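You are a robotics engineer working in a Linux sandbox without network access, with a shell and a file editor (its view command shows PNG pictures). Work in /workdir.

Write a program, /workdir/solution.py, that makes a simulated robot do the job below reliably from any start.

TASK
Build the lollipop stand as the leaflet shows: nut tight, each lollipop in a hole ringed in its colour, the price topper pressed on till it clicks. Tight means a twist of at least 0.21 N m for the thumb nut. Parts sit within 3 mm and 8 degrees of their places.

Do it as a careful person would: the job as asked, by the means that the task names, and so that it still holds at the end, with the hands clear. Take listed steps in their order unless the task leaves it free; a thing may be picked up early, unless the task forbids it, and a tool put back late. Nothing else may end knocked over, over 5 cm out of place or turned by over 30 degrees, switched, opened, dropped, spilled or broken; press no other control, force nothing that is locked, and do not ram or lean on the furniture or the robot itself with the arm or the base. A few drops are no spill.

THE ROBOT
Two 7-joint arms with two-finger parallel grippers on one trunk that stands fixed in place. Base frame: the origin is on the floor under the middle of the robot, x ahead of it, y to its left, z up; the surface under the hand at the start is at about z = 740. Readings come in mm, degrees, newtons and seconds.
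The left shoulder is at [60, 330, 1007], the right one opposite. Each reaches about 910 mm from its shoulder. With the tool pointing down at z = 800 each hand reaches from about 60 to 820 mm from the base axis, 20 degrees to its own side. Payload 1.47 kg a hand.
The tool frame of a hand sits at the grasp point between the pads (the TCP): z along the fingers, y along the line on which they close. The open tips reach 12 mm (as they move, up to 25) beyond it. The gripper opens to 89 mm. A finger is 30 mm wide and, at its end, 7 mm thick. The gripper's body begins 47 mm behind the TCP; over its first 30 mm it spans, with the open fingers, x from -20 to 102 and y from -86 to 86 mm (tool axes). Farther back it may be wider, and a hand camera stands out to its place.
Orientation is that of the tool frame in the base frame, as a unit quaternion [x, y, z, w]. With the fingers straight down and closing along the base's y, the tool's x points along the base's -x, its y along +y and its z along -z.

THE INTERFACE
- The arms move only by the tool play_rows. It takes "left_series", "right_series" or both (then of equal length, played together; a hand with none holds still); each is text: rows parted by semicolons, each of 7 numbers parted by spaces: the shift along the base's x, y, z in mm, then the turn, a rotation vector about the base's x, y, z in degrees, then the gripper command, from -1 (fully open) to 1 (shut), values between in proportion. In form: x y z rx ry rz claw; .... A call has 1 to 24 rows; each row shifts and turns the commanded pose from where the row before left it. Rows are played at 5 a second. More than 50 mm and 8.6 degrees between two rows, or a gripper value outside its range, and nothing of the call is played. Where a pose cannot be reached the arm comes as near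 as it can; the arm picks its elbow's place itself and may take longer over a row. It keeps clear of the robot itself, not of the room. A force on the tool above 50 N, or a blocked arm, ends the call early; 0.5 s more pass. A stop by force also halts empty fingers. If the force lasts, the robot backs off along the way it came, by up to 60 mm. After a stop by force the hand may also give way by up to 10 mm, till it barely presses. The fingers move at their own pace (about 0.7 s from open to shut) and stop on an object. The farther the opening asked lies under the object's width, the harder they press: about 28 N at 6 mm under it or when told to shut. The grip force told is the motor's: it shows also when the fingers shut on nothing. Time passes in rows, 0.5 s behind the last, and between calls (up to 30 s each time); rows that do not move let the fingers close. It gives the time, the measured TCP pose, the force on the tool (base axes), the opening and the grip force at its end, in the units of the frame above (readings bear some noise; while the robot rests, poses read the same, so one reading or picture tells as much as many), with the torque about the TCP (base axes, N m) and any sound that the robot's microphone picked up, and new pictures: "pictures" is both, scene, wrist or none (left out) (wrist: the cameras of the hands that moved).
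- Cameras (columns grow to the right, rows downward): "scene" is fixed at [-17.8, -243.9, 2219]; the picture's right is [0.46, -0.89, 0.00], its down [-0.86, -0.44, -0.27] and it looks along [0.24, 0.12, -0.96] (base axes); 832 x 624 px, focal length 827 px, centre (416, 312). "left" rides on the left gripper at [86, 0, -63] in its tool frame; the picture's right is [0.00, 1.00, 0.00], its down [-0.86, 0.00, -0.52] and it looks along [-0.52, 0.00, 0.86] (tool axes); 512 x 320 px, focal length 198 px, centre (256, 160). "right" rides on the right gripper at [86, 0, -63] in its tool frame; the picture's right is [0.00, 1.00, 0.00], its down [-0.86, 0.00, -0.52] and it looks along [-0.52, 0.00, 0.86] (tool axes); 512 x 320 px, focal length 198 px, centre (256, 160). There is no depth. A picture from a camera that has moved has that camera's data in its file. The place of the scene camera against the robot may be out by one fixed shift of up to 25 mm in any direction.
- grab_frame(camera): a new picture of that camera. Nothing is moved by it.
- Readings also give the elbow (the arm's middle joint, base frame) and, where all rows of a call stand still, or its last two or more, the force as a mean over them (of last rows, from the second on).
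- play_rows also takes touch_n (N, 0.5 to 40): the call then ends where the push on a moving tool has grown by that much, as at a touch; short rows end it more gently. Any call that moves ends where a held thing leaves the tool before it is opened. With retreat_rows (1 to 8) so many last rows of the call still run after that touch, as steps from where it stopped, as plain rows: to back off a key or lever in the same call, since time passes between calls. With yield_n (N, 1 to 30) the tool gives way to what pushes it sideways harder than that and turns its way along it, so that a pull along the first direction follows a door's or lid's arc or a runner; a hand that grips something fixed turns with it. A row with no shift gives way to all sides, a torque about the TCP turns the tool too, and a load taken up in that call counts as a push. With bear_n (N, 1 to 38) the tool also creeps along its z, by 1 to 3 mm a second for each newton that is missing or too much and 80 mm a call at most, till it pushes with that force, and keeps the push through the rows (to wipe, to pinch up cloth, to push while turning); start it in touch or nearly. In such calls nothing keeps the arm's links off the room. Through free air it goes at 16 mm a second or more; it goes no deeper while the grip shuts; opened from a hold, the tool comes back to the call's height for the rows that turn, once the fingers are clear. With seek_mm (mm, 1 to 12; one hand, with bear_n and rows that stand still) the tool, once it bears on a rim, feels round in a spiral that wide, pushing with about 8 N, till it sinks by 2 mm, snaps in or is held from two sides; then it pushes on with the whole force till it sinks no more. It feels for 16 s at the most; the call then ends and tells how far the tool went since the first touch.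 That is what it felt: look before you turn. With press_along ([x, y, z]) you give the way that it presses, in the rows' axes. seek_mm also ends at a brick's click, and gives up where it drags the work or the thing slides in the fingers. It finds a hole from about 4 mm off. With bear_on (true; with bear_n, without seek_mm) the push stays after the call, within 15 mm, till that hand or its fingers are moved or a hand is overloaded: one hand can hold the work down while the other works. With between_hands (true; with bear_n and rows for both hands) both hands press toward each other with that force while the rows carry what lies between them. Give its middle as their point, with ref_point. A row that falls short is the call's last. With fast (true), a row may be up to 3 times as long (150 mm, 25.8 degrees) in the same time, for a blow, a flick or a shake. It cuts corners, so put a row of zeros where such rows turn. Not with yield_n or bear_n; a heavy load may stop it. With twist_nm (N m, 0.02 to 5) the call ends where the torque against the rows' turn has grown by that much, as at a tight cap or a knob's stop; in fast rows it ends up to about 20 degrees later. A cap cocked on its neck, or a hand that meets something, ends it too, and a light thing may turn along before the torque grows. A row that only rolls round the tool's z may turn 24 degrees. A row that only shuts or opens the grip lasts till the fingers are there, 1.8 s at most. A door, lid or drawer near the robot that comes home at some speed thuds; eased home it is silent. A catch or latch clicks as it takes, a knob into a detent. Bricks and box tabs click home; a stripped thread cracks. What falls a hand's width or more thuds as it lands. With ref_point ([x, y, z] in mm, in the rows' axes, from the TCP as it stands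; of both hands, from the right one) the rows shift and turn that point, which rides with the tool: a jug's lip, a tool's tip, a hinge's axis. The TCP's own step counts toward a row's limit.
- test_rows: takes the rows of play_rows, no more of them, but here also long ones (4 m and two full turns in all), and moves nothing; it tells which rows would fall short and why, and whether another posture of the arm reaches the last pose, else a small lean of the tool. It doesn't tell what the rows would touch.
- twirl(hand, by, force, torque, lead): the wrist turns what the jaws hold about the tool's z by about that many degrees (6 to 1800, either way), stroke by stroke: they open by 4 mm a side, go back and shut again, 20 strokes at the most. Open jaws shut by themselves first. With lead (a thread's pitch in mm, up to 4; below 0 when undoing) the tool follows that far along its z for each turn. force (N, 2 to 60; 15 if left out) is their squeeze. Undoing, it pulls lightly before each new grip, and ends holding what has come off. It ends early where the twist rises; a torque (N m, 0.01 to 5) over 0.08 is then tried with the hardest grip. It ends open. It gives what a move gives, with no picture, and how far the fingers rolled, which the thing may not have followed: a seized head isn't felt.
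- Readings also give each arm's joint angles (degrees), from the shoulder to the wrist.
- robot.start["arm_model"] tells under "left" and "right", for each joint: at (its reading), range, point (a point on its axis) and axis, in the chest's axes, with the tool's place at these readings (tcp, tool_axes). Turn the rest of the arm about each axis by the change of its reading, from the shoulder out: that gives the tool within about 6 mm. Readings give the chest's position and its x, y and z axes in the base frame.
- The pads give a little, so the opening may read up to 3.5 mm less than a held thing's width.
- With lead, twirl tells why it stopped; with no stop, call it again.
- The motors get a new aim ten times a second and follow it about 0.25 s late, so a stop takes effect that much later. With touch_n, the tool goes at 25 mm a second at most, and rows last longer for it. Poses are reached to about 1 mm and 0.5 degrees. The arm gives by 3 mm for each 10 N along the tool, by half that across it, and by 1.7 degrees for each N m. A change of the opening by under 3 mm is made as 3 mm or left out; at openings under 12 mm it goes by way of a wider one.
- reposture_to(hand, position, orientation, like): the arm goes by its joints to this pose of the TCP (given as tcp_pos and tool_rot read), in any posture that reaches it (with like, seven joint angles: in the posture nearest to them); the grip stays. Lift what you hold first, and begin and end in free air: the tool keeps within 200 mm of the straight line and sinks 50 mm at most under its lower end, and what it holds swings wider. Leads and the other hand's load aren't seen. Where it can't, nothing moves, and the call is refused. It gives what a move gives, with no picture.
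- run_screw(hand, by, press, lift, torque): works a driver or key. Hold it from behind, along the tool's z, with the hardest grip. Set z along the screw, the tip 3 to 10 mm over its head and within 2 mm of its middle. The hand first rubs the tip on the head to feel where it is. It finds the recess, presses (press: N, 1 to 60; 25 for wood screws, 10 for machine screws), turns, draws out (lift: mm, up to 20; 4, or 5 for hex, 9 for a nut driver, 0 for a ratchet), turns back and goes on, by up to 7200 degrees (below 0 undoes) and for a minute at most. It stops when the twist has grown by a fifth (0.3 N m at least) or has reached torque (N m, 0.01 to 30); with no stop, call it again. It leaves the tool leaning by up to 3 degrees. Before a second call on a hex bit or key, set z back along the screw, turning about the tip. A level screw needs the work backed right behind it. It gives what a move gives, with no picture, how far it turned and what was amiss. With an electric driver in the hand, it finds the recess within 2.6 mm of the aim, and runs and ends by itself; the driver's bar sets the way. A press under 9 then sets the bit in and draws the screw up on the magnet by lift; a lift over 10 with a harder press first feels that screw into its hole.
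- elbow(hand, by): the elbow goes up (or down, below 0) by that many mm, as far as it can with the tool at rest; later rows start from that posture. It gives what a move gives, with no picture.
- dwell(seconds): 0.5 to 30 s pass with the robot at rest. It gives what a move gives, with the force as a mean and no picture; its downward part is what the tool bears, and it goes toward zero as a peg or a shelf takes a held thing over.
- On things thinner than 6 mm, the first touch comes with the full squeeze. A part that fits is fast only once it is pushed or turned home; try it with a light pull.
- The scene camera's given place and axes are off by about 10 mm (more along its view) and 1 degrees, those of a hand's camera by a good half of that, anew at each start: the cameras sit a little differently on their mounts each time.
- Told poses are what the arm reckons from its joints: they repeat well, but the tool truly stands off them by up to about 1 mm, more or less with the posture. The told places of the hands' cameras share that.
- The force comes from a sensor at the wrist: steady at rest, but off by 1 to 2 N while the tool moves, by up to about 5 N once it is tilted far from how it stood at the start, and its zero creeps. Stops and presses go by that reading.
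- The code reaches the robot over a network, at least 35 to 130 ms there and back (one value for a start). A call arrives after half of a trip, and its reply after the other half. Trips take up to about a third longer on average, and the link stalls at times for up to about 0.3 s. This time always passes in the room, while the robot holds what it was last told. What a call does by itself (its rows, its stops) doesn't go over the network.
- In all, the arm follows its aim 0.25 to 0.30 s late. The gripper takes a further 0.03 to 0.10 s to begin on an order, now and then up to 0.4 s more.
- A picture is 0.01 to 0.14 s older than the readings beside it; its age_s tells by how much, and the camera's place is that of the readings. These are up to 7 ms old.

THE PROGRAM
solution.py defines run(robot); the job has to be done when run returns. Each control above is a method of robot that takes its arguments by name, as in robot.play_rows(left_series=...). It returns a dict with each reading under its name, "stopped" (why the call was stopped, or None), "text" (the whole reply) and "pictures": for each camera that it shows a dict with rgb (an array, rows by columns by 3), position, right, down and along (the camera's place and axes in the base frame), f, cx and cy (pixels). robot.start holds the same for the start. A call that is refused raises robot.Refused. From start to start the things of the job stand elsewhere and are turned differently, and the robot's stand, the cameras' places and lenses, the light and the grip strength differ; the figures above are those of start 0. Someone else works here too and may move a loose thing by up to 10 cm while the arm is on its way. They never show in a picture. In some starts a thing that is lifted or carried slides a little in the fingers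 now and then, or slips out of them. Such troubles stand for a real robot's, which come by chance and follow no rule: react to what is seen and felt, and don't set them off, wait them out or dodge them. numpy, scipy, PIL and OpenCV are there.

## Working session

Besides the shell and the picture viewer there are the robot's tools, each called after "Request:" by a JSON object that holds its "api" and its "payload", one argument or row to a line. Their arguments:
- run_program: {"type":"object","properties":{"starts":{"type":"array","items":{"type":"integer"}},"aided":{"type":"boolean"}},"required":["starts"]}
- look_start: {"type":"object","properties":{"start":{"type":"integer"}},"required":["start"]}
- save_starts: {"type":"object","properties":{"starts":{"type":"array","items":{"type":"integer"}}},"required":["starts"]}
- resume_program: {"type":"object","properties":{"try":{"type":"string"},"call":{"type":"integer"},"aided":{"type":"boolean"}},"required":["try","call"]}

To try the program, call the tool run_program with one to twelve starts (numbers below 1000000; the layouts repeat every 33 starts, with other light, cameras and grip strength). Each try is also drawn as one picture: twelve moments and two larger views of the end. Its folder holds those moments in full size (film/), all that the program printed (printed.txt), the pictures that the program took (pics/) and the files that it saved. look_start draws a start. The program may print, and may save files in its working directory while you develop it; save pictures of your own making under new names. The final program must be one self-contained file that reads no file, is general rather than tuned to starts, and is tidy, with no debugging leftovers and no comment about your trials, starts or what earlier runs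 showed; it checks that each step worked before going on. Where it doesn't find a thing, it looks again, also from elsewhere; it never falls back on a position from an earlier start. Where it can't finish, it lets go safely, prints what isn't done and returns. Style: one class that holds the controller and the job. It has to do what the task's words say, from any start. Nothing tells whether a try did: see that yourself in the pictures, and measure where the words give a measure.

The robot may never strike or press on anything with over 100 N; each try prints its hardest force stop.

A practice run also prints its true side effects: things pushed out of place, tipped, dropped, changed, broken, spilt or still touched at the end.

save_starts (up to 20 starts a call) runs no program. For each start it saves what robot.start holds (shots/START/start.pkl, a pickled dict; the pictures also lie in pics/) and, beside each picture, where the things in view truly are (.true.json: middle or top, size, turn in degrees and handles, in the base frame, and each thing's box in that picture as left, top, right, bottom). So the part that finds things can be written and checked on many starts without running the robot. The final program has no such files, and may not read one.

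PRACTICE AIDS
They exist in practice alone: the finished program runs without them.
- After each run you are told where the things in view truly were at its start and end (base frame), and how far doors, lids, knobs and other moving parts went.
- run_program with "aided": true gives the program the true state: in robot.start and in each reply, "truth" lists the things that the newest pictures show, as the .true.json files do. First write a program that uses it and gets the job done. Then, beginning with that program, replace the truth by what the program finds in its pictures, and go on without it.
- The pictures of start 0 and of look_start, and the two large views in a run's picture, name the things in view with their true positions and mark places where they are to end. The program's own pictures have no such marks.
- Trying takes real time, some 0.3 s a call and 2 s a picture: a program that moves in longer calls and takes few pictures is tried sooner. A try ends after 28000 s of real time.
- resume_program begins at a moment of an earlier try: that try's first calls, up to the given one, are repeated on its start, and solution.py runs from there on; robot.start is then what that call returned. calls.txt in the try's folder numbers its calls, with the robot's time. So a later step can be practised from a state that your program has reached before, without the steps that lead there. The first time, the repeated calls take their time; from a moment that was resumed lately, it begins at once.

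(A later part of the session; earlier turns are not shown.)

```bash
cd /workdir && cat src/a_geometry.py src/b_models.py src/c_vision.py
```

```text
"""Builds the lollipop stand: threads the parts on the post, tightens the nut,
stands each lollipop in a hole of its colour and presses the price topper on.

Lengths are in mm and angles in degrees; places are in the robot's base frame.
"""
from types import SimpleNamespace

import cv2
import numpy as np
from scipy.spatial import cKDTree
from scipy.spatial.transform import Rotation

HANDS = ("left", "right")
OTHER = {"left": "right", "right": "left"}
SIDE = {"left": 1.0, "right": -1.0}
EX, EY, UP = np.eye(3)
DOWN = np.diag([-1.0, 1.0, -1.0])
FULL_GAP = 88.8


# ---------------------------------------------------------------- geometry

def vec(*values):
    return np.array(values, float)


def norm(v):
    return np.linalg.norm(v, axis=-1)


def unit(v):
    v = np.asarray(v, float)
    return v / np.maximum(norm(v), 1e-9)[..., None]


def heading(angle):
    """The level unit vector(s) at this azimuth."""
    a = np.radians(angle)
    return np.stack([np.cos(a), np.sin(a), np.zeros_like(a)], -1)


def azimuth(v):
    return np.degrees(np.arctan2(v[..., 1], v[..., 0]))


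def wrap(angle, period=360.0):
    return (angle + period / 2) % period - period / 2


def turn(rotvec):
    return Rotation.from_rotvec(rotvec, degrees=True).as_matrix()


def rotvec(matrix):
    return Rotation.from_matrix(matrix).as_rotvec(degrees=True)


def swing(a, b):
    """The shortest rotation that takes direction a to direction b."""
    axis = np.cross(a, b)
    return turn(unit(axis) * np.degrees(np.arctan2(norm(axis), a @ b)))


def frame(z, x):
    """The axes with this z, and with an x as near as may be to the given one."""
    z = unit(z)
    y = unit(np.cross(z, x))
    return np.stack([np.cross(y, z), y, z], -1)


def across(axis):
    """Two unit vectors square to an axis and to each other."""
    return frame(axis, EX if abs(axis[0]) < 0.8 else EY).T[:2]


def tool_axes(yaw, lean=0.0):
    """The tool pointing down with its camera looking toward yaw; a lean above 0 lowers the camera."""
    return turn(yaw * UP) @ turn(-lean * EY) @ DOWN


# -------------------------------------------------------------- kinematics

def arm_from_model(model, chest, chest_axes):
    return SimpleNamespace(
        at=np.radians(model["at"]),
        points=np.array(model["point"]) @ chest_axes + chest,
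        axes=unit(np.array(model["axis"]) @ chest_axes),
        tcp=np.array(model["tcp"]) @ chest_axes + chest,
        tool=Rotation.from_matrix((np.array(model["tool_axes"]) @ chest_axes).T).as_matrix())


def forward(arm, joints):
    """Tool places, tool axes, joint points and joint axes for rows of joint angles (radians)."""
    rot, shift = np.tile(np.eye(3), (len(joints), 1, 1)), np.zeros((len(joints), 3))
    points, axes = [], []
    for k, (point, axis) in enumerate(zip(arm.points, arm.axes)):
        points.append(rot @ point + shift)
        axes.append(rot @ axis)
        skew = np.cross(np.eye(3), axis)
        angle = (joints[:, k] - arm.at[k])[:, None, None]
        rot = rot @ (np.eye(3) + np.sin(angle) * skew + (1 - np.cos(angle)) * skew @ skew)
        shift = points[-1] - rot @ point
    return rot @ arm.tcp + shift, rot @ arm.tool, np.stack(points, 1), np.stack(axes, 1)


def postures(arm, places, rots):
    """Elbow-up joint angles (degrees) for tool poses, and a cost for each: inf where out of reach."""
    places, rots = np.reshape(places, (-1, 3)), np.reshape(rots, (-1, 3, 3))
    sense = np.sign(arm.axes[0, 2])
    bearing = azimuth(places - 200 * rots[:, :, 2] - arm.points[0])
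    roll = wrap(bearing - azimuth(rots[:, :, 0] + np.cross(rots[:, :, 1], -UP)))
    joints = np.tile(vec(0, 15, 0, 105, 0, 60, 0), (len(places), 1))
    joints[:, 0], joints[:, 6] = sense * bearing, sense * roll
    joints = np.radians(joints)
    free = [0, 1, 3, 4, 5, 6]
    for _ in range(24):
        place, rot, points, axes = forward(arm, joints)
        error = np.hstack([(places - place) / 300, np.radians(rotvec(rots @ rot.transpose(0, 2, 1)))])
        if np.abs(error).max() < 1e-3:
            break
        jac = np.concatenate([np.cross(axes, place[:, None] - points) / 300, axes], 2)[:, free]
        step = np.linalg.solve(jac @ jac.transpose(0, 2, 1) + 2e-3 * np.eye(6), jac @ error[..., None])[..., 0]
        joints[:, free] += step / np.maximum(1, np.abs(step).max(1) / 0.4)[:, None]
    joints = wrap(np.degrees(joints))
    elbow, twist, bend, roll = joints[:, 3], np.abs(joints[:, 4]), joints[:, 5], np.abs(joints[:, 6])
    strain = np.stack([(roll - 100) / 25, (50 - elbow) / 25, (elbow - 155) / 15, (30 - bend) / 15,
                       (twist - 75) / 30, (bend - 130) / 20], 1)
    cost = (np.maximum(strain, 0) ** 2).sum(1)
    unfit = (norm(error) > 5e-3) | (roll > 135) | (elbow < 22) | (elbow > 174) | (bend < 10) | (twist > 125)
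    return joints, np.where(unfit, np.inf, cost)


def split_rotation(rot):
    """A tool orientation as the lean of its z from straight down (a rotation vector) and its yaw."""
    lean = swing(-UP, rot[:, 2])
    return rotvec(lean), azimuth(-(lean.T @ rot)[:, 0])



# ------------------------------------------------------------------ shapes

def polygon(radius, sides=None):
    """The corners of a regular polygon round a circle, with a flat toward x."""
    sides = sides or 4 * int(np.clip(radius / 2.2, 5, 18))
    return heading((np.arange(sides) + 0.5) * 360 / sides) * radius / np.cos(np.pi / sides)


def oblong(length, width):
    return polygon(0.5, 4) * vec(length, width, 0)


def prism_edges(corners, low, high, spacing, bevel=(0, 0)):
    """Points on a convex prism's edges, with the edge's direction and the normals of the faces that meet there.

    A bevel cuts the top edge back by its width and height."""
    rims = [corners + low * UP, corners + (high - bevel[1]) * UP]
    if bevel[0]:
        rims.append(corners - bevel[0] * unit(corners) + high * UP)
    sides = np.roll(corners, -1, 0) - corners
    walls = [unit(np.cross(sides, upper - lower + 1e-3 * UP)) for lower, upper in zip(rims, rims[1:])]
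    faces = [np.tile(-UP, (len(corners), 1)), *walls, np.tile(UP, (len(corners), 1))]
    lines = [line for k, rim in enumerate(rims) for line in zip(rim, np.roll(rim, -1, 0), faces[k], faces[k + 1])]
    if high - low > 3:
        lines += [line for k, wall in enumerate(walls) for line in zip(*rims[k:k + 2], wall, np.roll(wall, 1, 0))]
    rows = []
    for a, b, face, other in lines:
        count = max(1, round(norm(b - a) / spacing))
        rows += [(a + (k + 0.5) / count * (b - a), unit(b - a), face, other) for k in range(count)]
    return np.array(rows).transpose(1, 0, 2)


def prism(tone, corners, low, high, at=(0, 0, 0), axes=np.eye(3), spacing=3.0, bevel=(0, 0), trust=1.0):
    """A part of a model: a convex outline drawn out along the z of some axes."""
    edges = prism_edges(corners, low, high, spacing, bevel) @ axes.T
    edges[0] += at
    return SimpleNamespace(tone=tone, trust=trust, edges=lambda eye: edges)


def spot(tone, radius, z, at=(0, 0, 0), trust=1.0):
    """A part of a model: a level disc."""
    return prism(tone, polygon(radius), z, z, at, trust=trust)


def ball(tone, radius):
    """A part of a model: a sphere round the origin."""
    circle = prism_edges(polygon(radius, 36), 0, 0, 5)

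    def edges(eye):
        nearness = (radius / norm(eye)) ** 2
        facing = circle @ np.vstack([across(unit(eye)), unit(eye)])
        facing[0] = facing[0] * np.sqrt(1 - nearness) + nearness * eye
        return facing
    return SimpleNamespace(tone=tone, trust=1.0, edges=edges)


def beads(points, radius=0.0):
    """Points with a radius each; solids are sets of these."""
    points = np.reshape(points, (-1, 3))
    return np.c_[points, np.full(len(points), radius)]


def rod(start, end, radius):
    return beads(np.linspace(start, end, int(norm(np.subtract(end, start)) / 3) + 2), radius)


def drum(radius, low, high, step=5.0):
    """Beads on the wall and the top of an upright cylinder."""
    hoops = [(radius, z) for z in np.linspace(low, high, int((high - low) / 8) + 2)]
    hoops += [(r, high) for r in np.arange(radius - 1.4 * step, 0, -1.4 * step)]
    return beads(np.concatenate([r * heading(np.linspace(0, 360, int(6.3 * r / step) + 3)) + z * UP for r, z in hoops]))


def slab(length, width, z, step=5.0):
    """Beads on a level rectangle."""
    x, y = (np.linspace(-size / 2, size / 2, int(size / step) + 2) for size in (length, width))
    return beads(np.stack(np.meshgrid(x, y, z), -1))


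def placed(solid, place, rot=np.eye(3)):
    return np.c_[solid[:, :3] @ rot.T + place, solid[:, 3]]


def box_corners(low, high):
    return np.stack(np.meshgrid(*zip(low, high)), -1).reshape(-1, 3)


# -------------------------------------------------------------- the things

TABLE = 740.0
COLOURS = ("red", "green", "yellow")
LYING = (*COLOURS, "topper")
HEAD, STICK, HOLE_DEPTH = 12.5, 82.5, 12.5
RESTING = -np.degrees(np.arcsin((HEAD - 2) / (STICK - 2)))
POST_TOP = 176.0
SIGN = 70.0
RINGS = {"large tier": [(COLOURS[k % 2], 80 * heading(45.0 * k) + 16 * UP) for k in range(8)],
         "small tier": [("yellow", 42 * heading(45.0 + 90 * k) + 16 * UP) for k in range(4)]}
FACING_Y = turn(-90 * EX)
LEANING = turn(18 * EY)

# How far a fit may move a thing: along x, y and z, and about them.
ROUND = vec(30, 30, 0.05, 0.02, 0.02, 0.02)
FLAT = vec(30, 30, 0.05, 0.02, 0.02, 20)
LOOSE = vec(30, 30, 30, 30, 30, 30)
ROLLING = vec(30, 30, 10, 0.02, 0.02, 0.02)


def tier(name, radius, height):
    parts = [prism("wood", polygon(radius + 0.5), -1, 16, spacing=8, trust=0.02)]
    parts += [spot(colour, 9.25, 0, at) for colour, at in RINGS[name]]
    return parts, np.r_[drum(radius, 0, 16), drum(16, 16, height)], FLAT


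def lollipop(colour):
    return [ball(colour, HEAD - 0.7)], np.r_[beads(0 * UP, HEAD), rod(15 * UP, 20 * UP, 5), rod(24 * UP, 80.5 * UP, 2)], ROLLING


# Each kind's parts as they look, its solid, and its slack. Upright things have their origin on the table,
# a lollipop in its head with z along the stick, the topper in its socket's mouth with z toward the sign.
MODELS = {
    "foot": ([prism("red", polygon(67.5), 0, 9, spacing=6)],
             np.r_[drum(68, 0, 13), rod(16 * UP, 128 * UP, 7), rod(128 * UP, 172 * UP, 4.5)], ROUND),
    "large tier": tier("large tier", 92, 42),
    "small tier": tier("small tier", 56, 38),
    "block": ([prism("wood", oblong(310, 95), 0, 23, spacing=8, trust=0.1)]
              + [prism("dark", oblong(4.5, 4.5), 23, 23, (x, y, 0), trust=0.5)
                 for x in np.arange(-137.5, 140, 55) for y in (-30, 30)],
              np.r_[slab(310, 95, 23), slab(310, 95, 12, 7)], FLAT),
    "peg block": ([prism("wood", oblong(58.5, 58.5), 0, 11, trust=0.1)],
                  np.r_[slab(58.5, 58.5, 11), rod(14 * UP, 21 * UP, 4)], FLAT),
    "leaflet": ([prism("pale", oblong(1, 416), 0, 310, axes=LEANING, spacing=12, trust=0.01),
                 prism("pale", oblong(185, 416), 0, 1, (92, 0, 0), spacing=12, trust=0.01)],
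                placed(slab(320, 420, 0, 12) + vec(-160, 0, 0, 2), 0 * UP, LEANING @ turn(90 * EY)), FLAT),
    "topper": ([prism("yellow", polygon(12.5, 28), 0, 14, bevel=(2, 2)), prism("yellow", polygon(4), 16, 41),
                prism("yellow", polygon(28.2), -2.2, 2.2, SIGN * UP, FACING_Y)],
               np.r_[drum(12.5, 0, 14), rod(14 * UP, 42 * UP, 4), placed(drum(26, 0, 0) + vec(0, 0, 0, 2.3), SIGN * UP, FACING_Y)],
               LOOSE),
    "spacer": ([prism("red", polygon(15), 0, 22), spot("dark", 7.7, 22)], drum(15, 0, 22), ROUND),
    "collar": ([spot("pale", 16, 9), spot("dark", 4.3, 9)], drum(16, 0, 9), ROUND),
    "nut": ([prism("black", polygon(14.7), 0, 14)], drum(15, 0, 14), ROUND),
    **{colour: lollipop(colour) for colour in COLOURS},
}


def make_thing(kind, place, rot=np.eye(3), views=()):
    parts, solid, slack = MODELS[kind]
    return SimpleNamespace(kind=kind, place=np.array(place, float), rot=rot, parts=parts, solid=solid, slack=slack,
                           views=list(views), sighted=0, support=0.0, stick=1.0)


def altered(thing, **changes):
    return SimpleNamespace(**{**vars(thing), **changes})


def solid_of(things):
    return np.concatenate([np.zeros((0, 4))] + [placed(t.solid, t.place, t.rot) for t in things])


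# ------------------------------------------------------------- the gripper

FINGER_BOXES = 8
MOUNT_SLACK = vec(5, 5, 12, 0.6, 0.6, 0.6)


def tip_reach(gap):
    """How far the finger tips stand out beyond the TCP."""
    return np.interp(gap, [0, 20, 35, 50, 70, FULL_GAP], [25, 25, 24, 22, 18, 12])


def gripper_boxes(gap):
    """Boxes round the gripper, in the tool frame, each as its low and its high corner."""
    inner, tip = gap / 2, tip_reach(gap)
    finger = [((-15, inner, tip - 12), (15, inner + 7, tip)),
              ((-15, inner, tip - 34), (15, inner + 13.5, tip - 12)),
              ((-16, inner, tip - 52), (16, inner + 24, tip - 34)),
              ((-19, inner, -75), (19, min(inner + 52, 86), tip - 52))]
    mirrored = [((low[0], -high[1], low[2]), (high[0], -low[1], high[2])) for low, high in finger]
    body = [((-21, -53, -80), (36, 53, -47)), ((-30, -55, -115), (38, 55, -80)), ((-45, -55, -260), (45, 55, -115)),
            ((-58, -17, -119), (-30, 17, -81)), ((36, -17, -125), (90, 17, -85)), ((71, -18, -97), (113, 18, -60))]
    return np.array(finger + mirrored + body, float)


# ---------------------------------------------------------------- pictures

def ramp(value, low, high):
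    return np.clip((value - low) / (high - low), 0, 1)


def log_colours(rgb):
    """Redness, yellowness and brightness of each pixel, on log scales."""
    red, green, blue = np.log(cv2.GaussianBlur(rgb.astype(np.float32), (0, 0), 0.6) + 6).transpose(2, 0, 1)
    return np.dstack([red - green, green - blue, (red + green + blue) / 3])


def make_view(picture, hand, tool, gap, mount):
    """A hand camera's picture, with the pose of the tool when it was taken and the fingers masked out."""
    told = Rotation.from_matrix(np.array([picture["right"], picture["down"], picture["along"]]).T).as_matrix()
    view = SimpleNamespace(hand=hand, tool=tool, told=(np.array(picture["position"]), told), f=picture["f"],
                           centre=vec(picture["cx"], picture["cy"]) - 0.5, rgb=np.array(picture["rgb"], np.uint8),
                           clear=np.full(picture["rgb"].shape[:2], 255, np.uint8))
    mount_view(view, mount)
    margin = 0.7 if mount.any() else 3.0
    for low, high in gripper_boxes(gap)[:FINGER_BOXES]:
        paint_out(view.clear, view, tool[0] + box_corners(low - margin, high + margin) @ tool[1].T)
    return view


def paint_out(layer, view, points, border=1):
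    """Sets a picture layer to zero over the hull of some points."""
    points = points[(points - view.place) @ view.rot[:, 2] > 15]
    if len(points) > 2:
        hull = cv2.convexHull(np.round(project(view, points)).astype(np.int32))
        cv2.fillConvexPoly(layer, hull, 0)
        cv2.polylines(layer, [hull], True, 0, border)


def behind(view, things):
    """The view without what these things hide."""
    clear = view.clear.copy()
    for thing in things:
        for _, points, _ in outline(view, thing):
            paint_out(clear, view, points, 5)
    return altered(view, clear=clear)


def in_frame(view, place, rot):
    """The view with its camera's pose given in another frame."""
    return altered(view, place=(view.place - place) @ rot, rot=rot.T @ view.rot)


def mount_view(view, mount):
    """Corrects a view's camera pose by a mounting error: a shift and a turn in the camera's axes."""
    place, rot = view.told
    view.place, view.rot = place + rot @ mount[:3], rot @ turn(mount[3:])


def table_colour(views):
    """The table's redness and yellowness as one camera sees it."""
    points = grid_points(vec(380, -550), vec(680, 650), 8, TABLE)
    colours = [255 * sample(log_colours(v.rgb), project(v, points))[visible(v, points)] for v in views]
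    return np.median(np.concatenate(colours), 0)[:2]


def find_tones(view, balance):
    """Gives a view a map, from 0 to 1, of each tone that things can have."""
    colours = log_colours(view.rgb)
    a, b = colours[..., 0] - np.float32(balance[0]), colours[..., 1] - np.float32(balance[1])
    plain = 1 - ramp(np.hypot(a, b), 0.045, 0.1)
    lit = colours[..., 2][(plain > 0.9) & (colours[..., 2] > 4.3)]
    light = colours[..., 2] - np.float32(np.median(lit) if len(lit) > 3000 else 4.9)
    grey = 1 - ramp(np.abs(a), 0.15, 0.3)
    red, yellow = ramp(a - np.maximum(b, 0), 0.15, 0.45), ramp(b - a, 0.17, 0.5) * ramp(a, -0.12, -0.02)
    dark = ramp(-light, 0.55, 0.95)
    wood, table = ramp(a, 0.04, 0.11) * ramp(b, 0.04, 0.13) * (1 - red) * (1 - yellow), plain * (1 - dark)
    tones = {
        "red": red, "yellow": yellow, "green": ramp(-a, 0.05, 0.35) * ramp(b, -0.05, 0.1),
        "wood": wood, "table": table, "ground": np.maximum(wood, table),
        "pale": np.maximum(ramp(-b, 0.02, 0.08), ramp(light, 0.3, 0.45)) * grey * (1 - dark),
        "black": dark * grey * (1 - ramp(b, 0.1, 0.3)), "dark": dark,
        "white": ramp(np.clip(light, -0.5, 0.5) - 3 * np.clip(b, -0.2, 0.3) - 2 * np.clip(np.abs(a), 0.1, 0.3), -1, 1),
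    }
    view.tones = {tone: np.uint8(255 * level + 0.5) for tone, level in tones.items()}


def project(view, points):
    local = (points - view.place) @ view.rot
    return view.centre + view.f * np.clip(local[..., :2] / np.maximum(local[..., 2:], 1e-3), -50, 50)


def sample(layer, pixels):
    """A picture layer's values at pixels, as shares of 255; zero outside the picture."""
    shape = pixels.shape[:-1]
    count = int(np.prod(shape))
    padded = np.zeros((count // 1024 + 1, 1024, 2), np.float32)
    padded.reshape(-1, 2)[:count] = pixels.reshape(-1, 2)
    values = cv2.remap(layer, padded, None, cv2.INTER_LINEAR)
    return values.reshape(-1, *layer.shape[2:])[:count].reshape(*shape, *layer.shape[2:]) / np.float32(255)


def visible(view, points):
    return sample(view.clear, project(view, points)) > 0.99


def grid_points(low, high, step, z):
    x, y = np.meshgrid(np.arange(low[0], high[0], step), np.arange(low[1], high[1], step), indexing="ij")
    return np.dstack([x, y, np.full_like(x, z)])


def shown(views, tone, points):
    """How much of a tone the views show at points, as a mean over the views that have them in sight."""
    total, count = 0.0, 0.0
    for view in views:
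        pixels = project(view, points)
        clear = sample(view.clear, pixels)
        total, count = total + clear * sample(view.tones[tone], pixels), count + clear
    return np.float32(total / np.maximum(count, 0.7))


# ---------------------------------------------------------- fitting models

def outline(view, thing):
    """Each part of a thing with its outline in a view: points on it, and the way out of it at each."""
    eye = (view.place - thing.place) @ thing.rot
    for part in thing.parts:
        points, along, face, other = part.edges(eye)
        sight = points - eye
        rim = (np.sum(sight * face, 1) < 0) != (np.sum(sight * other, 1) < 0)
        out = np.cross(along[rim], sight[rim])
        out *= np.sign(np.sum(out * (face + other)[rim], 1))[:, None]
        yield part, thing.place + points[rim] @ thing.rot.T, out @ thing.rot.T


def find_edges(view, tone, points, out, reach):
    """Looks across an outline, up to reach mm each way, for where a tone ends.

    Gives the offsets in pixels, which of them count, and the pixels' change for a shift of each point."""
    local, normal = (points - view.place) @ view.rot, unit((out @ view.rot)[:, :2])
    scale = view.f / local[:, 2]
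    span = np.clip(reach * scale, 1.5, 14)[:, None]
    offsets = np.arange(-np.ceil(span.max()) - 3, np.ceil(span.max()) + 3.1, 0.5)
    pixels = project(view, points)[:, None] + offsets[:, None] * normal[:, None]
    colours, clear = sample(view.rgb, pixels), sample(view.clear, pixels)
    step = norm(colours[:, 7:-5] - colours[:, 5:-7])
    gate = clear[:, :-12] * clear[:, 12:]
    if tone:
        level = sample(view.tones[tone], pixels)
        gate = gate * (level[:, 1:-11] + level[:, 3:-9] - level[:, 9:-3] - level[:, 11:-1]) / 2
    offsets = offsets[6:-6]
    merit = np.sqrt(step) * np.clip(gate, 0, 0.8) ** 2 * np.maximum(1 - 0.6 * (offsets / span) ** 2, 0)
    row, rough = np.arange(len(points)), merit.argmax(1)
    best = (step * (1 - (offsets - offsets[rough, None]) ** 2 / 9))[:, 1:-1].argmax(1) + 1
    before, peak, after = (step[row, best + k] for k in (-1, 0, 1))
    fine = np.clip((after - before) / np.maximum(2 * (2 * peak - before - after), 1e-5), -1, 1)
    slope = np.c_[normal, -np.sum(normal * local[:, :2], 1) / local[:, 2]] * scale[:, None]
    return offsets[best] + 0.5 * fine, (gate[row, rough] > 0.3) & (peak > 0.016), slope


def edge_rows(thing, reach):
    """For each part and view of a thing: the edges' offsets, and their change with the thing's and the camera's pose."""
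    for view in thing.views:
        if not visible(view, thing.place + thing.solid[::len(thing.solid) // 12 + 1, :3] @ thing.rot.T).any():
            continue
        for part, points, out in outline(view, thing):
            seen = visible(view, points)
            if seen.sum() >= 3:
                offset, good, slope = find_edges(view, part.tone, points[seen], out[seen], reach)
                points, pull = points[seen], slope @ view.rot.T
                by_thing = np.c_[pull, np.radians(np.cross(points - thing.place, pull))]
                by_mount = -np.c_[slope, np.radians(np.cross((points - view.place) @ view.rot, slope))]
                yield view.hand, offset, good * part.trust, norm(slope), by_thing, by_mount


def fit(things, reaches=(8, 4, 2, 1.5), mounts=None):
    """Moves things, each as far as its slack allows, so that their outlines lie on the edges in their views.

    With mounts, the cameras' mounting errors are fitted as well. Each thing is given its support:
    the share of its outline in sight that lies on an edge."""
    count = len(things)
    stiff = np.concatenate([t.slack for t in things] + [MOUNT_SLACK] * len(HANDS)) ** -2.0
    moved = np.zeros((count + len(HANDS), 6))
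    if mounts is not None:
        moved[count:] = [mounts[h] for h in HANDS]
    for reach in reaches:
        blocks = [np.zeros((0, moved.size + 4))]
        for k, thing in enumerate(things):
            for hand, offset, trust, scale, by_thing, by_mount in edge_rows(thing, reach):
                rows = np.zeros((len(offset), *moved.shape))
                rows[:, k], rows[:, count + HANDS.index(hand)] = by_thing, by_mount * (mounts is not None)
                blocks.append(np.c_[np.full(len(offset), k), offset, trust, scale, rows.reshape(len(offset), -1)])
        table = np.concatenate(blocks)
        (owners, offsets, trusts, scales), rows = table[:, :4].T, table[:, 4:]
        change = np.zeros(moved.size)
        for spread in np.geomspace(1, 0.25, 5):
            weight = trusts / (1 + ((offsets - rows @ change) / np.maximum(0.5, spread * reach * scales)) ** 2) ** 2
            change = np.linalg.solve(rows.T * weight @ rows + np.diag(stiff), rows.T * weight @ offsets - stiff * moved.ravel())
        close = (trusts > 0) & (np.abs(offsets - rows @ change) < np.maximum(0.9, 0.9 * scales))
        moved += change.reshape(-1, 6)
        for k, (thing, (shift, spin)) in enumerate(zip(things, change.reshape(-1, 2, 3))):
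            thing.place, thing.rot = thing.place + shift, turn(spin) @ thing.rot
            thing.sighted = np.sum(owners == k)
            thing.support = close[owners == k].sum() / max(thing.sighted, 15)
        if mounts is not None:
            mounts.update(zip(HANDS, moved[count:].copy()))
            for view in (v for t in things for v in t.views):
                mount_view(view, mounts[view.hand])
    return things[0]
```

```bash
cd /workdir && cat src/d_detect.py src/e_planning.py
```

```text
# ---------------------------------------------------------- finding things

WHOLE_TABLE = (vec(140, -740), vec(1040, 860))

# How each kind is searched for: its tone, the heights and outline at which that shows, and the turns to try.
SEARCH = {
    "foot": ("red", [9], polygon(66), [0]),
    "large tier": ("wood", [14], polygon(91), [0]),
    "block": ("wood", [20], oblong(310, 95), range(0, 180, 4)),
    "leaflet": ("pale", [2], oblong(50, 416) + 25 * EX, range(-60, 61, 3)),
    "small tier": ("wood", [14], polygon(55), [0]),
    "peg block": ("wood", [9], oblong(58, 58), range(0, 90, 10)),
    "topper": ("yellow", [5, 16, 28], polygon(26), [0]),
    "spacer": ("red", [16], polygon(14), [0]),
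    "nut": ("black", [10], polygon(13), [0]),
    "collar": ("pale", [9], polygon(15), [0]),
    **{colour: (colour, [HEAD, 24, 35], polygon(11), [0]) for colour in COLOURS},
}
COUNTS = {**dict.fromkeys(SEARCH, 1), "spacer": 2, **dict.fromkeys(COLOURS, 4)}


def blanked(views, things):
    """The views, with the tones of these things wiped out."""
    copies = []
    for view in views:
        tones = {tone: layer.copy() for tone, layer in view.tones.items()}
        for thing in things:
            printed = thing.kind in ("leaflet", "topper")
            for part, points, _ in outline(view, thing):
                for tone in (*COLOURS, "wood", "black", "pale") if printed else (part.tone,):
                    paint_out(tones[tone], view, points, 3)
            if thing.kind in COLOURS:
                paint_out(tones[thing.kind], view, thing.place + drum(7, 10, 24)[:, :3] @ thing.rot.T, 3)
        copies.append(altered(view, tones=tones))
    return copies


def candidates(views, kind, region, count, level=TABLE):
    """The likeliest places and turns of a kind: where its tone fills its outline and the table shows round it."""
    tone, heights, corners, yaws = SEARCH[kind]
    size = norm(corners).max()
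    step = 2.5 if size < 45 else 5.0
    half = int((size + 22) / step)
    best, turns, levels = -1.0, 0.0, 0.0
    for height in heights:
        grid = grid_points(*region, step, level + height)
        own, ground = shown(views, tone, grid), shown(views, "table" if tone == "wood" else "ground", grid)
        for yaw in yaws:
            inside = np.zeros((2 * half + 1, 2 * half + 1), np.uint8)
            pixels = (corners @ turn(yaw * UP).T)[:, 1::-1] / step + half
            cv2.fillConvexPoly(inside, np.round(16 * pixels).astype(np.int32), 1, shift=4)
            away = cv2.distanceTransform(1 - inside, cv2.DIST_L2, 3) * step
            band = np.float32((away > 6) & (away < 18))
            if kind == "leaflet":
                band *= (np.stack(np.indices(band.shape), -1) - half) @ heading(yaw)[:2] * step < 50
            score = (cv2.filter2D(own, -1, inside / np.float32(inside.sum()))
                     * (0.25 + cv2.filter2D(0.75 * ground - 0.25 * own, -1, band / band.sum())))
            better = score > best
            best, turns, levels = np.maximum(score, best), np.where(better, yaw, turns), np.where(better, height, levels)
    found = []
    while len(found) < count and best.max() > 0.15:
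        cell = np.unravel_index(best.argmax(), best.shape)
        found.append((vec(*grid[cell][:2], level + levels[cell]), float(turns[cell])))
        best[norm(grid - grid[cell]) < 1.8 * norm(corners).min()] = 0
    return found


def stick_merit(views, colour, head, ways):
    """How well a white stick, and the wrapper's twist at its root, show along each of some directions from a head."""
    total, count = 0.0, 1e-6
    for view in views:
        if not visible(view, head[None])[0]:
            continue
        points = head + ways[:, None] * np.r_[np.arange(28, 81, 4.0), 89, 93][:, None]
        sight = points - view.place
        aside = unit(np.cross(ways[:, None], sight)) * np.maximum(4.5, 2.6 * norm(sight) / view.f)[..., None]
        middle, left, right = (2 * sample(view.tones["white"], project(view, points + k * aside)) for k in (0, 1, -1))
        seen = visible(view, points)
        ridge = np.clip(middle - 0.6 * np.maximum(left, right) - 0.4 * np.minimum(left, right), -0.1, 0.5) * seen
        ridge = np.minimum(ridge, np.maximum(middle - np.maximum(left, right), 0) * 3)
        twist = sample(view.tones[colour], project(view, head + ways[:, None] * vec(17, 21)[:, None])).mean(1)
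        total = total + ridge[:, :-2].sum(1) - np.maximum(ridge[:, -2:], 0).sum(1) + 1.5 * twist
        count += 14
    return total / count + np.zeros(len(ways))


def directions(azimuths, elevations):
    az, el = (v.ravel() for v in np.meshgrid(azimuths, elevations))
    return heading(az) * np.cos(np.radians(el))[:, None] + UP * np.sin(np.radians(el))[:, None]


def fit_lollipop(thing, reaches=(8, 4, 2, 1.5)):
    """Fits a lying lollipop's head, then finds its stick, which dips under the table's top only beyond its edge."""
    fit([thing], reaches)
    if thing.place[2] < TABLE + HEAD + 4:
        sight = unit(np.mean([unit(thing.place - v.place) for v in thing.views], 0))
        thing.place = thing.place + sight * (TABLE + HEAD - thing.place[2]) / min(sight[2], -0.5)
    ways = directions(np.arange(0, 360, 2.0), RESTING + np.arange(-24, 49, 6))
    for _ in range(2):
        slope, tips = np.degrees(np.arcsin(ways[:, 2])), thing.place + STICK * ways
        beside = tips[:, None] * vec(1, 1, 0) + TABLE * UP + 10 * heading(np.arange(0, 360, 60.0))
        sunk = ramp(TABLE + 1.5 - tips[:, 2], 0, 2) * ramp(shown(thing.views, "ground", beside).mean(1), 0.3, 0.6)
        merit = stick_merit(thing.views, thing.kind, thing.place, ways)
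        merit *= (1 - 0.15 * ramp(np.abs(slope - RESTING), 0, 5)) * (1 - 0.5 * sunk)
        best = merit.argmax()
        thing.rot, thing.stick = frame(ways[best], UP), merit[best]
        ways = directions(azimuth(ways[best]) + np.arange(-3, 3.1, 0.5), slope[best] + np.arange(-6, 6.1, 1.5))
    return thing


def fit_topper(views, near):
    """Tries the topper in all lies round a place where its sign may be, and fits the likeliest."""
    rim = placed(beads(23 * heading(np.arange(0, 360, 45.0))), SIGN * UP, FACING_Y)
    socket = beads(np.r_[8 * heading(np.arange(0, 360, 90.0)) + 7 * UP, [3 * UP, 11 * UP]])
    marks = np.r_[rim, rod(18 * UP, 38 * UP, 0)[::2], socket][:, :3] - SIGN * UP
    rots = np.array([frame(way, np.cross(UP, way)) @ turn(roll * UP)
                     for way in directions(np.arange(0, 360, 8.0), [-20, -7, 7, 20, 35]) for roll in range(0, 180, 30)])
    tries = []
    for shift in (vec(x, y, z) for x in (-7, 0, 7) for y in (-7, 0, 7) for z in (5, 17, 28)):
        sign = vec(near[0], near[1], TABLE) + shift
        points = sign + marks @ rots.transpose(0, 2, 1)
        merit = shown(views, "yellow", points).mean(1) - (points[..., 2].min(1) < TABLE - 6)
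        tries.append((merit.max(), sign, rots[merit.argmax()]))
    tries.sort(key=lambda entry: -entry[0])
    fits = [fit([make_thing("topper", sign - SIGN * rot[:, 2], rot, views)], (10, 7, 5, 3, 2)) for _, sign, rot in tries[:4]]
    return max(fits, key=lambda t: t.support)


def examine(views, kind, place, yaw, rough=False, level=TABLE):
    """Fits a kind at a candidate place."""
    views = [v for v in views if visible(v, place + np.r_[0 * UP[None], SEARCH[kind][2]]).any()]
    if kind == "topper":
        return fit_topper(views, place)
    if kind in COLOURS:
        return fit_lollipop(make_thing(kind, place, views=views))
    place = vec(place[0], place[1], level)
    if kind in RINGS:
        yaws = np.arange(0, 90, 2.0)
        yaw = yaws[sum(shown(views, colour, place + at @ turn(yaws[:, None] * UP).transpose(0, 2, 1))
                       for colour, at in RINGS[kind]).argmax()]
    return fit([make_thing(kind, place, turn(yaw * UP), views)], (14, 8, 5) if rough else (10, 5, 3, 2))


def credibility(thing):
    """Above 1 where a fit is good enough to be believed."""
    return min(thing.support / (0.25 if thing.kind == "leaflet" else 0.4), thing.stick / 0.12)


def detect(views, kinds, region, known=(), rough=False):
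    """Things of these kinds that the views show in a region of the table, other than the known ones."""
    found = []
    fresh = blanked(views, known)
    for kind in kinds:
        wanted = COUNTS[kind] - sum(t.kind == kind for t in known)
        kept = []
        for place, yaw in candidates(fresh, kind, region, 1 if rough else wanted + 5) if wanted > 0 else ():
            thing = examine(views, kind, place, yaw, rough)
            if rough or credibility(thing) > 1 and all(apart(thing, other) for other in [*known, *found, *kept]):
                kept.append(thing)
            if sum(credibility(t) > 1.5 for t in kept) >= wanted:
                break
        kept = sorted(kept, key=credibility, reverse=True)[:max(wanted, 0)]
        found += kept
        fresh = blanked(fresh, kept)
    return found


def apart(thing, other):
    return other.kind == "leaflet" or norm(thing.place - other.place) > 18


def refit(thing, views):
    """A loose thing as new views show it, if it still lies about where it did; else None."""
    level = np.minimum(thing.slack, vec(30, 30, 1, 3, 3, 30))
    trial = altered(thing, views=views, slack=level)
    if thing.kind in COLOURS:
        fit([trial], (5, 3, 2, 1.5))
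        way = thing.rot[:, 2]
        ways = directions(azimuth(way) + np.arange(-24, 24.1, 0.5), [np.degrees(np.arcsin(way[2]))])
        merit = stick_merit(views, thing.kind, trial.place, ways)
        trial.rot, trial.stick = frame(ways[merit.argmax()], UP), merit.max()
    else:
        fit([trial], (6, 4, 2, 1.5))
    return altered(trial, slack=thing.slack) if credibility(trial) > 1 else None


def post_yaw(views, place):
    """The turn of the square post, from where its upright edges show."""
    yaws, offsets = np.arange(0, 90, 0.25), np.arange(-1.5, 1.55, 0.1)
    normals = heading(yaws[:, None] + np.arange(0, 360, 90))
    corners = 5 * (normals + np.roll(normals, 1, 1))
    lateral, merit = np.arange(-12, 12, 0.1), 0.0
    for view in views:
        eye = (view.place - place) * vec(1, 1, 0)
        side = np.cross(UP, unit(eye))
        points = place + lateral[:, None, None] * side + np.linspace(40, 112, 48)[:, None] * UP
        shades = np.log(sample(view.rgb, project(view, points)) + 0.04).reshape(len(lateral), 6, 8, 3).mean(2)
        edges = np.sqrt(norm(shades[6:] - shades[:-6]) + 0.01).mean(1)
        at = corners @ side * norm(eye) / (norm(eye) - corners @ unit(eye))
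        inward = np.minimum(at.max(1, keepdims=True) - at, at - at.min(1, keepdims=True))
        facing = normals @ eye > 5
        weight = (inward == 0) + 0.7 * (facing & np.roll(facing, 1, 1)) * ramp(inward, 0.5, 2)
        strength = np.interp(at + offsets[:, None, None], lateral[3:-3], edges) - np.median(edges)
        merit = merit + (strength * weight).sum(2).max(0)
    return yaws[merit.argmax()]


def held_stick(views, head, expected):
    """The direction of a held lollipop's stick, from views in the tool frame, and how clearly it shows."""
    best, merit = expected, 0.0
    for span, step in ((24, 0.8), (1.2, 0.1)):
        pitch, roll = (v.ravel() for v in np.meshgrid(*[np.arange(-span, span + step / 2, step)] * 2))
        ways = turn(np.c_[roll / 2, pitch, 0 * roll]) @ best
        shaft = head + ways[:, None] * (STICK - vec(1, 3, 6, 10, 15, 21, 28, 36))[:, None]
        merit = -0.3 * norm(ways - expected)
        for view in views:
            side = unit(np.cross(ways, shaft[:, 0] - view.place))
            onward = unit(np.cross(shaft[:, 0] - view.place, side))
            end = head + STICK * ways + 2 * np.cross(ways, side) * np.sign(np.sum(np.cross(ways, side) * onward, 1))[:, None]
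            white = view.tones["white"]
            flanks = sample(white, project(view, shaft[..., None, :] + side[:, None, None] * vec(-3, -1, 1, 3)[:, None]))
            brink = sample(white, project(view, end[:, None] + onward[:, None] * vec(-1.6, -0.8, 0.8, 1.6)[:, None]))
            ridge = np.minimum(flanks[..., 1] - flanks[..., 0], flanks[..., 2] - flanks[..., 3])
            merit = merit + (2 * ridge.mean(1) + brink @ vec(1, 1, -1, -1) / 2) / len(views)
        best = ways[merit.argmax()]
    return best, merit.max()


# ---------------------------------------------------------------- planning

HOVER = 75.0
HUB = 18.0


def compose(pose, local):
    return pose[0] + pose[1] @ local[0], pose[1] @ local[1]


def inverse(pose):
    return -pose[0] @ pose[1], pose[1].T


def pose_of(thing):
    return thing.place, thing.rot


def put(thing, pose):
    return altered(thing, place=pose[0], rot=pose[1])


def raised(pose, height):
    return pose[0] + height * UP, pose[1]


def backed(pose, distance):
    return pose[0] - distance * pose[1][:, 2], pose[1]


def clearance(pose, gap, solid):
    """How far the gripper keeps from a solid, up to 30 mm."""
    local = (solid[:, :3] - pose[0]) @ pose[1]
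    near = np.all((local > vec(-95, -120, -295)) & (local < vec(150, 120, 65)), 1)
    low, high = gripper_boxes(gap).transpose(1, 0, 2)
    outside = np.maximum(np.maximum(low - local[near, None], local[near, None] - high), 0)
    return np.min(norm(outside) - solid[near, 3:], initial=30.0)


def arm_clearance(arm, joints, solid):
    """How far the forearm and the wrist keep from a solid, for each row of joint angles."""
    place, rot, points, _ = forward(arm, np.radians(joints))
    tall = solid[solid[:, 2] > TABLE + 90]
    if not len(tall):
        return np.full(len(joints), np.inf)
    bones = np.concatenate([np.linspace(points[:, 3], points[:, 5], 9), np.linspace(points[:, 5], place - 200 * rot[:, :, 2], 4)])
    return cKDTree(tall[:, :3]).query(bones)[0].min(0) - 62


def gripper_corners(gap):
    return np.concatenate([box_corners(low, high) for low, high in gripper_boxes(gap)])


def gripper_solid(pose, gap):
    points = [np.stack(np.meshgrid(*(np.linspace(a, b, int((b - a) / 12) + 2) for a, b in zip(low, high))), -1).reshape(-1, 3)
              for low, high in gripper_boxes(gap)]
    return placed(beads(np.concatenate(points)), *pose)


def above(pose, gaps, floor):
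    """The pose, raised as far as it takes to keep the gripper over a floor at these openings."""
    lowest = pose[0][2] + min((gripper_corners(gap) @ pose[1][2]).min() for gap in gaps)
    return raised(pose, max(floor - lowest, 0.0))


def tightness(room, wanted=8.0, least=1.5):
    """The cost of having only so much room."""
    return np.where(room < least, np.inf, 6 * (np.maximum(wanted - room, 0) / wanted) ** 2)


def reach_costs(arm, poses, solid, lift=0.0):
    """What it costs an arm to take each of some poses, and to stand that much higher."""
    places, rots = (np.array(part) for part in zip(*poses))
    joints, costs = postures(arm, places, rots)
    able = np.flatnonzero(np.isfinite(costs))
    if len(able):
        costs[able] += tightness(arm_clearance(arm, joints[able], solid), 30, 5)
        if lift:
            costs[able] = np.maximum(costs[able], postures(arm, places[able] + lift * UP, rots[able])[1])
    return costs


def descent_room(pose, opening, width, solid):
    """The least room that the gripper has as it comes straight down to a pose and closes."""
    solid = solid[norm(solid[:, :2] - pose[0][:2]) < 300]
    room = min(clearance(pose, gap, solid) for gap in (opening, (opening + width) / 2, width))
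    for height in (8, 18, 30, 50, 75, 110, 150):
        if room > 0 and pose[0][2] + height < solid[:, 2].max(initial=0) + 60:
            room = min(room, clearance(raised(pose, height), opening, solid))
    return room


def make_grasp(pose, opening, width, cost, **more):
    return SimpleNamespace(pose=pose, opening=opening, width=width, cost=cost, **more)


def upright_grip(kind, place, yaw, lean):
    """The tool's pose round an upright part whose origin is at a place."""
    rot = tool_axes(yaw, lean)
    floor = place[2] + {"large tier": HUB, "small tier": HUB, "foot": 112}.get(kind, 0) + 2
    pad = vec(max(lean / 3, -8) if lean <= 0 else 1, 0, 24)
    return above((vec(place[0], place[1], floor - 20) - rot @ pad, rot), [30], floor)


def upright_grasps(thing, leans):
    width = 32.0 if thing.kind in ("large tier", "small tier", "collar") else 29.7
    return [make_grasp(upright_grip(thing.kind, thing.place, yaw, lean), opening, width, cost + 0.5 * rank, yaw=yaw, lean=lean)
            for rank, lean in enumerate(leans) for yaw in range(0, 360, 10) for opening, cost in ((50, 0), (40, 1.5))]


def post_grasps(foot):
    yaws = azimuth(foot.rot[:, 0]) + np.arange(0, 360, 90)
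    return [make_grasp(upright_grip("foot", foot.place, yaw, lean), 45, 10, abs(lean) / 15)
            for yaw in yaws for lean in (0, -12, 12)] + \
           [make_grasp(compose(upright_grip("foot", foot.place, yaw, lean), (-12 * UP, np.eye(3))), 45, 10, 3)
            for yaw in yaws for lean in (-28, 28)]


def crosswise_poses(thing, along, depth, gaps):
    """Tool poses, each with a cost, that close across a lying thing's axis at a point along it."""
    way = thing.rot[:, 2]
    for yaw in azimuth(way) + vec(0, 180):
        for lean in (0, 12, -12, 24, -24, 36, -36):
            for roll in (0, 8, -8, 16, -16):
                rot = turn(roll * way) @ tool_axes(yaw, lean)
                pose = above((thing.place + along * way - (25 - depth) * rot[:, 2], rot), gaps, TABLE + 1.5)
                yield pose, (np.degrees(np.arcsin(way @ rot[:, 2])) / 22) ** 2 + (lean / 30) ** 2 + (roll / 10) ** 2


def stick_grasps(thing):
    grasps, own = [], placed(thing.solid[:4], *pose_of(thing))
    stick = thing.place + np.arange(25, STICK)[:, None] * thing.rot[:, 2]
    for along, dear in ((43, 0.0), (53, 0.6), (63, 1.5)):
        for opening, depth, narrow in ((26, 14, 0.0), (16, 9, 2.0)):
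            for pose, cost in crosswise_poses(thing, along, depth, (opening, 4)):
                local = (stick - pose[0]) @ pose[1]
                bite = np.sum((np.abs(local[:, 0]) < 14) & (local[:, 2] < 23))
                if bite >= 10 and np.abs(local[int(along) - 25, 1]) < opening / 2 - 4.5 and clearance(pose, 4, own) > 0.5:
                    grasps.append(make_grasp(pose, opening, 4.0, cost + dear + narrow + (28 - bite) / 8))
    return grasps


def head_grasps(thing):
    grasps = []
    for yaw in azimuth(thing.rot[:, 2]) + np.array([0, 15, -15, 30, -30])[:, None] + vec(0, 180):
        for side in yaw:
            for lean in (0, 15, -15, 30, -30, 45, -45):
                for roll in (0, 15, -15, 28, -28):
                    rot = tool_axes(side, lean) @ turn(roll * EX)
                    pose = above((thing.place - 15 * rot[:, 2], rot), (38, 25), TABLE + 1.5)
                    x, y, z = (thing.place - pose[0]) @ rot
                    if z < 21 and abs(x) < 9 and abs(y) < 3:
                        grasps.append(make_grasp(pose, 38, 2 * HEAD, 2 + (lean / 30) ** 2 + (roll / 15) ** 2))
    return grasps


def socket_grasps(thing):
    sign = placed(thing.solid[thing.solid[:, 2] > 40], *pose_of(thing))
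    return [make_grasp(pose, opening, 25.0, cost + narrow) for opening, narrow in ((44, 0.0), (35, 1.5))
            for pose, cost in crosswise_poses(thing, 7, 11, (opening, 25))
            if ((thing.place + 7 * thing.rot[:, 2] - pose[0]) @ pose[1])[2] < 21 and clearance(pose, 25, sign) > 4]


def all_grasps(thing):
    """Every way of taking a thing that serves to move it."""
    if thing.kind in COLOURS:
        return stick_grasps(thing) + head_grasps(thing)
    if thing.kind == "topper":
        return socket_grasps(thing)
    return post_grasps(thing) if thing.kind == "foot" else upright_grasps(thing, (0, -12, 15, -24, 30, -35, 42))


def best_grasp(arms, grasps, solid, sequel=lambda hand, grasp: (0.0, None), limit=np.inf):
    """The cheapest grasp that a hand can reach and has room for, or None.

    The sequel gives the cost of what follows a grasp, and the plan for it."""
    if not grasps:
        return None
    options = [(cost + grasp.cost, hand, grasp) for hand, arm in arms.items()
               for cost, grasp in zip(reach_costs(arm, [g.pose for g in grasps], solid, HOVER), grasps)]
    best = None
    for cost, hand, grasp in sorted(options, key=lambda option: option[0]):
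        if cost >= limit:
            break
        later, plan = sequel(hand, grasp)
        if cost + later < limit:
            cost += later + tightness(descent_room(grasp.pose, grasp.opening, grasp.width, solid))
            if cost < limit:
                best, limit = altered(grasp, hand=hand, cost=float(cost), plan=plan), cost
    return best


def delivery_costs(arm, poses, gap, solid, lift):
    """What it costs an arm to bring a thing down to each of some tool poses and to open there."""
    costs = reach_costs(arm, poses, solid, lift)
    for k in np.flatnonzero(np.isfinite(costs)):
        costs[k] += tightness(min(clearance(raised(poses[k], height), gap, solid) for height in (0, 25)))
    return costs


def axial_grip(kind, lean):
    """A lollipop's or the topper's pose in the hand that sets it upright with this lean of the tool."""
    rot = turn(lean * EY)
    if kind == "topper":
        return 10 * UP + SIGN * rot[:, 2], rot @ turn(180 * EY)
    return 15 * UP, rot


def taking_poses(kind, giving, lean):
    """The poses in which the second hand may take a thing from the first; all in the thing's frame."""
    if kind == "topper":
        turns = [np.eye(3), turn(180 * UP)]
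    else:
        turns = [frame(UP, giving[1][:, 2])]
    return [compose((0 * UP, rot), inverse(axial_grip(kind, lean))) for rot in turns]


def passing_room(giving, opening, taking):
    """The room between two grippers that hold one thing, as the second comes on and the first opens."""
    first = gripper_solid(giving, opening)
    return min(clearance(backed(taking, distance), 45, first) for distance in (0, 30))


def meeting(arms, giver, held, taking, solid):
    """The giving hand's pose at which both arms meet most easily, low over a free part of the table."""
    taker, taking = OTHER[giver], compose(pose_of(held), taking)
    pair = frame(UP + taking[1][:, 2], UP - taking[1][:, 2])
    options = [(vec(x, y, z), skew) for x in (340, 400, 460, 520) for y in range(-250, 301, 50)
               for z in (860, 910, 970, 1040) for skew in (0, 25, -25)]
    rots = {skew: frame(-UP, heading(skew - 90 * SIDE[giver])) @ pair.T for skew in (0, 25, -25)}
    poses = [(middle - rots[skew] @ held.place, rots[skew]) for middle, skew in options]
    costs = np.array([(z - 860) / 90 + ((x - 460) / 80) ** 2 + (y / 300) ** 2 + abs(skew) / 40 for (x, y, z), skew in options])
    costs += reach_costs(arms[giver], poses, solid) + reach_costs(arms[taker], [compose(p, taking) for p in poses], solid)
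    tree, best, limit = cKDTree(solid[:, :3]), None, np.inf
    for k in np.argsort(costs):
        if costs[k] >= limit:
            break
        carried = solid_of([put(held, compose(poses[k], pose_of(held)))])[:, :3]
        tools = [poses[k], compose(poses[k], taking)]
        room = min(tree.query(carried)[0].min() - 20, *(clearance(tool, 45, solid) for tool in tools),
                   *(tool[0][2] + (gripper_corners(45) @ tool[1][2]).min() - TABLE for tool in tools))
        under = solid[norm(solid[:, :2] - options[k][0][:2]) < 70, 2].max(initial=TABLE) - TABLE
        cost = costs[k] + tightness(room, 30, 12) + min(under / 25, 3)
        if cost < limit:
            best, limit = poses[k], cost
    return best


def at_rest(thing):
    """A thing as it lies once it is let go on the bare table."""
    way, lying = thing.rot[:, 2], thing.kind in LYING
    rot = swing(way, directions(azimuth(way), RESTING)[0] if lying else UP) @ thing.rot
    return put(thing, (vec(*thing.place[:2], TABLE + HEAD * lying), rot))


def setting_down(held, tool, gap):
    """The tool's height and axes at which what it holds comes nearest to rest on the table."""
    rots = [swing(tool[1] @ held.rot[:, 2], UP) @ tool[1]]
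    if held.kind in LYING:
        rots = [tool_axes(0, lean) for lean in sorted(range(-69, 46, 3), key=abs)]
    load, options = solid_of([held]), []
    for rank, rot in enumerate(rots):
        heights = load[:, :3] @ rot[2]
        lowest = min((heights - load[:, 3]).min(), (gripper_corners(min(gap, held.width)) @ rot[2]).min() - 0.5)
        options.append((heights.mean() - lowest + 0.1 * rank, TABLE - lowest, rot))
    return min(options, key=lambda option: option[0])[1:]


def free_spot(arms, hand, users, held, tool, gap, solid, keep_off):
    """The tool's pose that lays a held thing on a free part of the table, where the users' hands reach it well."""
    height, rot = setting_down(held, tool, gap)
    body = placed(solid_of([held]), 0 * UP, rot)
    middle = (body[:, :3].min(0) + body[:, :3].max(0)) / 2 * vec(1, 1, 0)
    size = norm(body[:, :2] - middle[:2]).max()
    spots = grid_points(vec(330 + min(size, 70), -480), vec(700, 700), 20, height).reshape(-1, 3)
    costs = tightness(cKDTree(solid[:, :2]).query(spots[:, :2])[0] - size, 60, 10) + norm(spots - tool[0]) / 400
    if keep_off is not None:
        costs += tightness(norm(spots[:, :2] - keep_off[:2]) - size - 92, 110, 30)
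    for user in users:
        far = norm(spots[:, :2] - arms[user].points[0, :2])
        costs += (np.maximum(far - 560, 0) / 70) ** 2 + (np.maximum(330 - far, 0) / 60) ** 2 + 30 * (far > 690)
    best, limit = None, np.inf
    for k in np.argsort(costs)[:25]:
        if costs[k] < limit:
            poses = [(spots[k] - spin @ middle, spin @ rot) for spin in turn(np.arange(0, 360, 20.0)[:, None] * UP)]
            total = costs[k] + delivery_costs(arms[hand], poses, gap, solid, HOVER)
            if total.min() < limit:
                best, limit = poses[total.argmin()], total.min()
    return best


def viewpoints(arm, target, distance, count, solid):
    """Tool poses, in the order to take them, from which the hand's camera looks at a target from several sides."""
    options = [(yaw, lean) for lean in (0, -15, -30) for yaw in range(0, 360, 10)]
    poses = []
    for yaw, lean in options:
        rot = tool_axes(yaw, lean)
        aside = 25 * (-1) ** (yaw // 10)
        poses.append((target - rot @ (vec(86, aside, -63) + distance * vec(-0.52, 0, 0.86)), rot))
    yaws, leans = np.array(options).T
    costs = 3 * reach_costs(arm, poses, solid) - leans / 10
    for k in np.flatnonzero(np.isfinite(costs)):
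        costs[k] += tightness(clearance(poses[k], FULL_GAP, solid), 25, 12)
    chosen = []
    while len(chosen) < count and np.isfinite(costs.min()):
        chosen.append(costs.argmin())
        apart_by = yaws - yaws[chosen[-1]]
        costs += 5 * np.exp(-(wrap(apart_by) / 45) ** 2) + 1.5 * np.exp(-(wrap(apart_by, 90) / 12) ** 2)
        costs[chosen[-1]] = np.inf
    return sorted((poses[k] for k in chosen), key=lambda pose: postures(arm, *pose)[0][0, 6])
```

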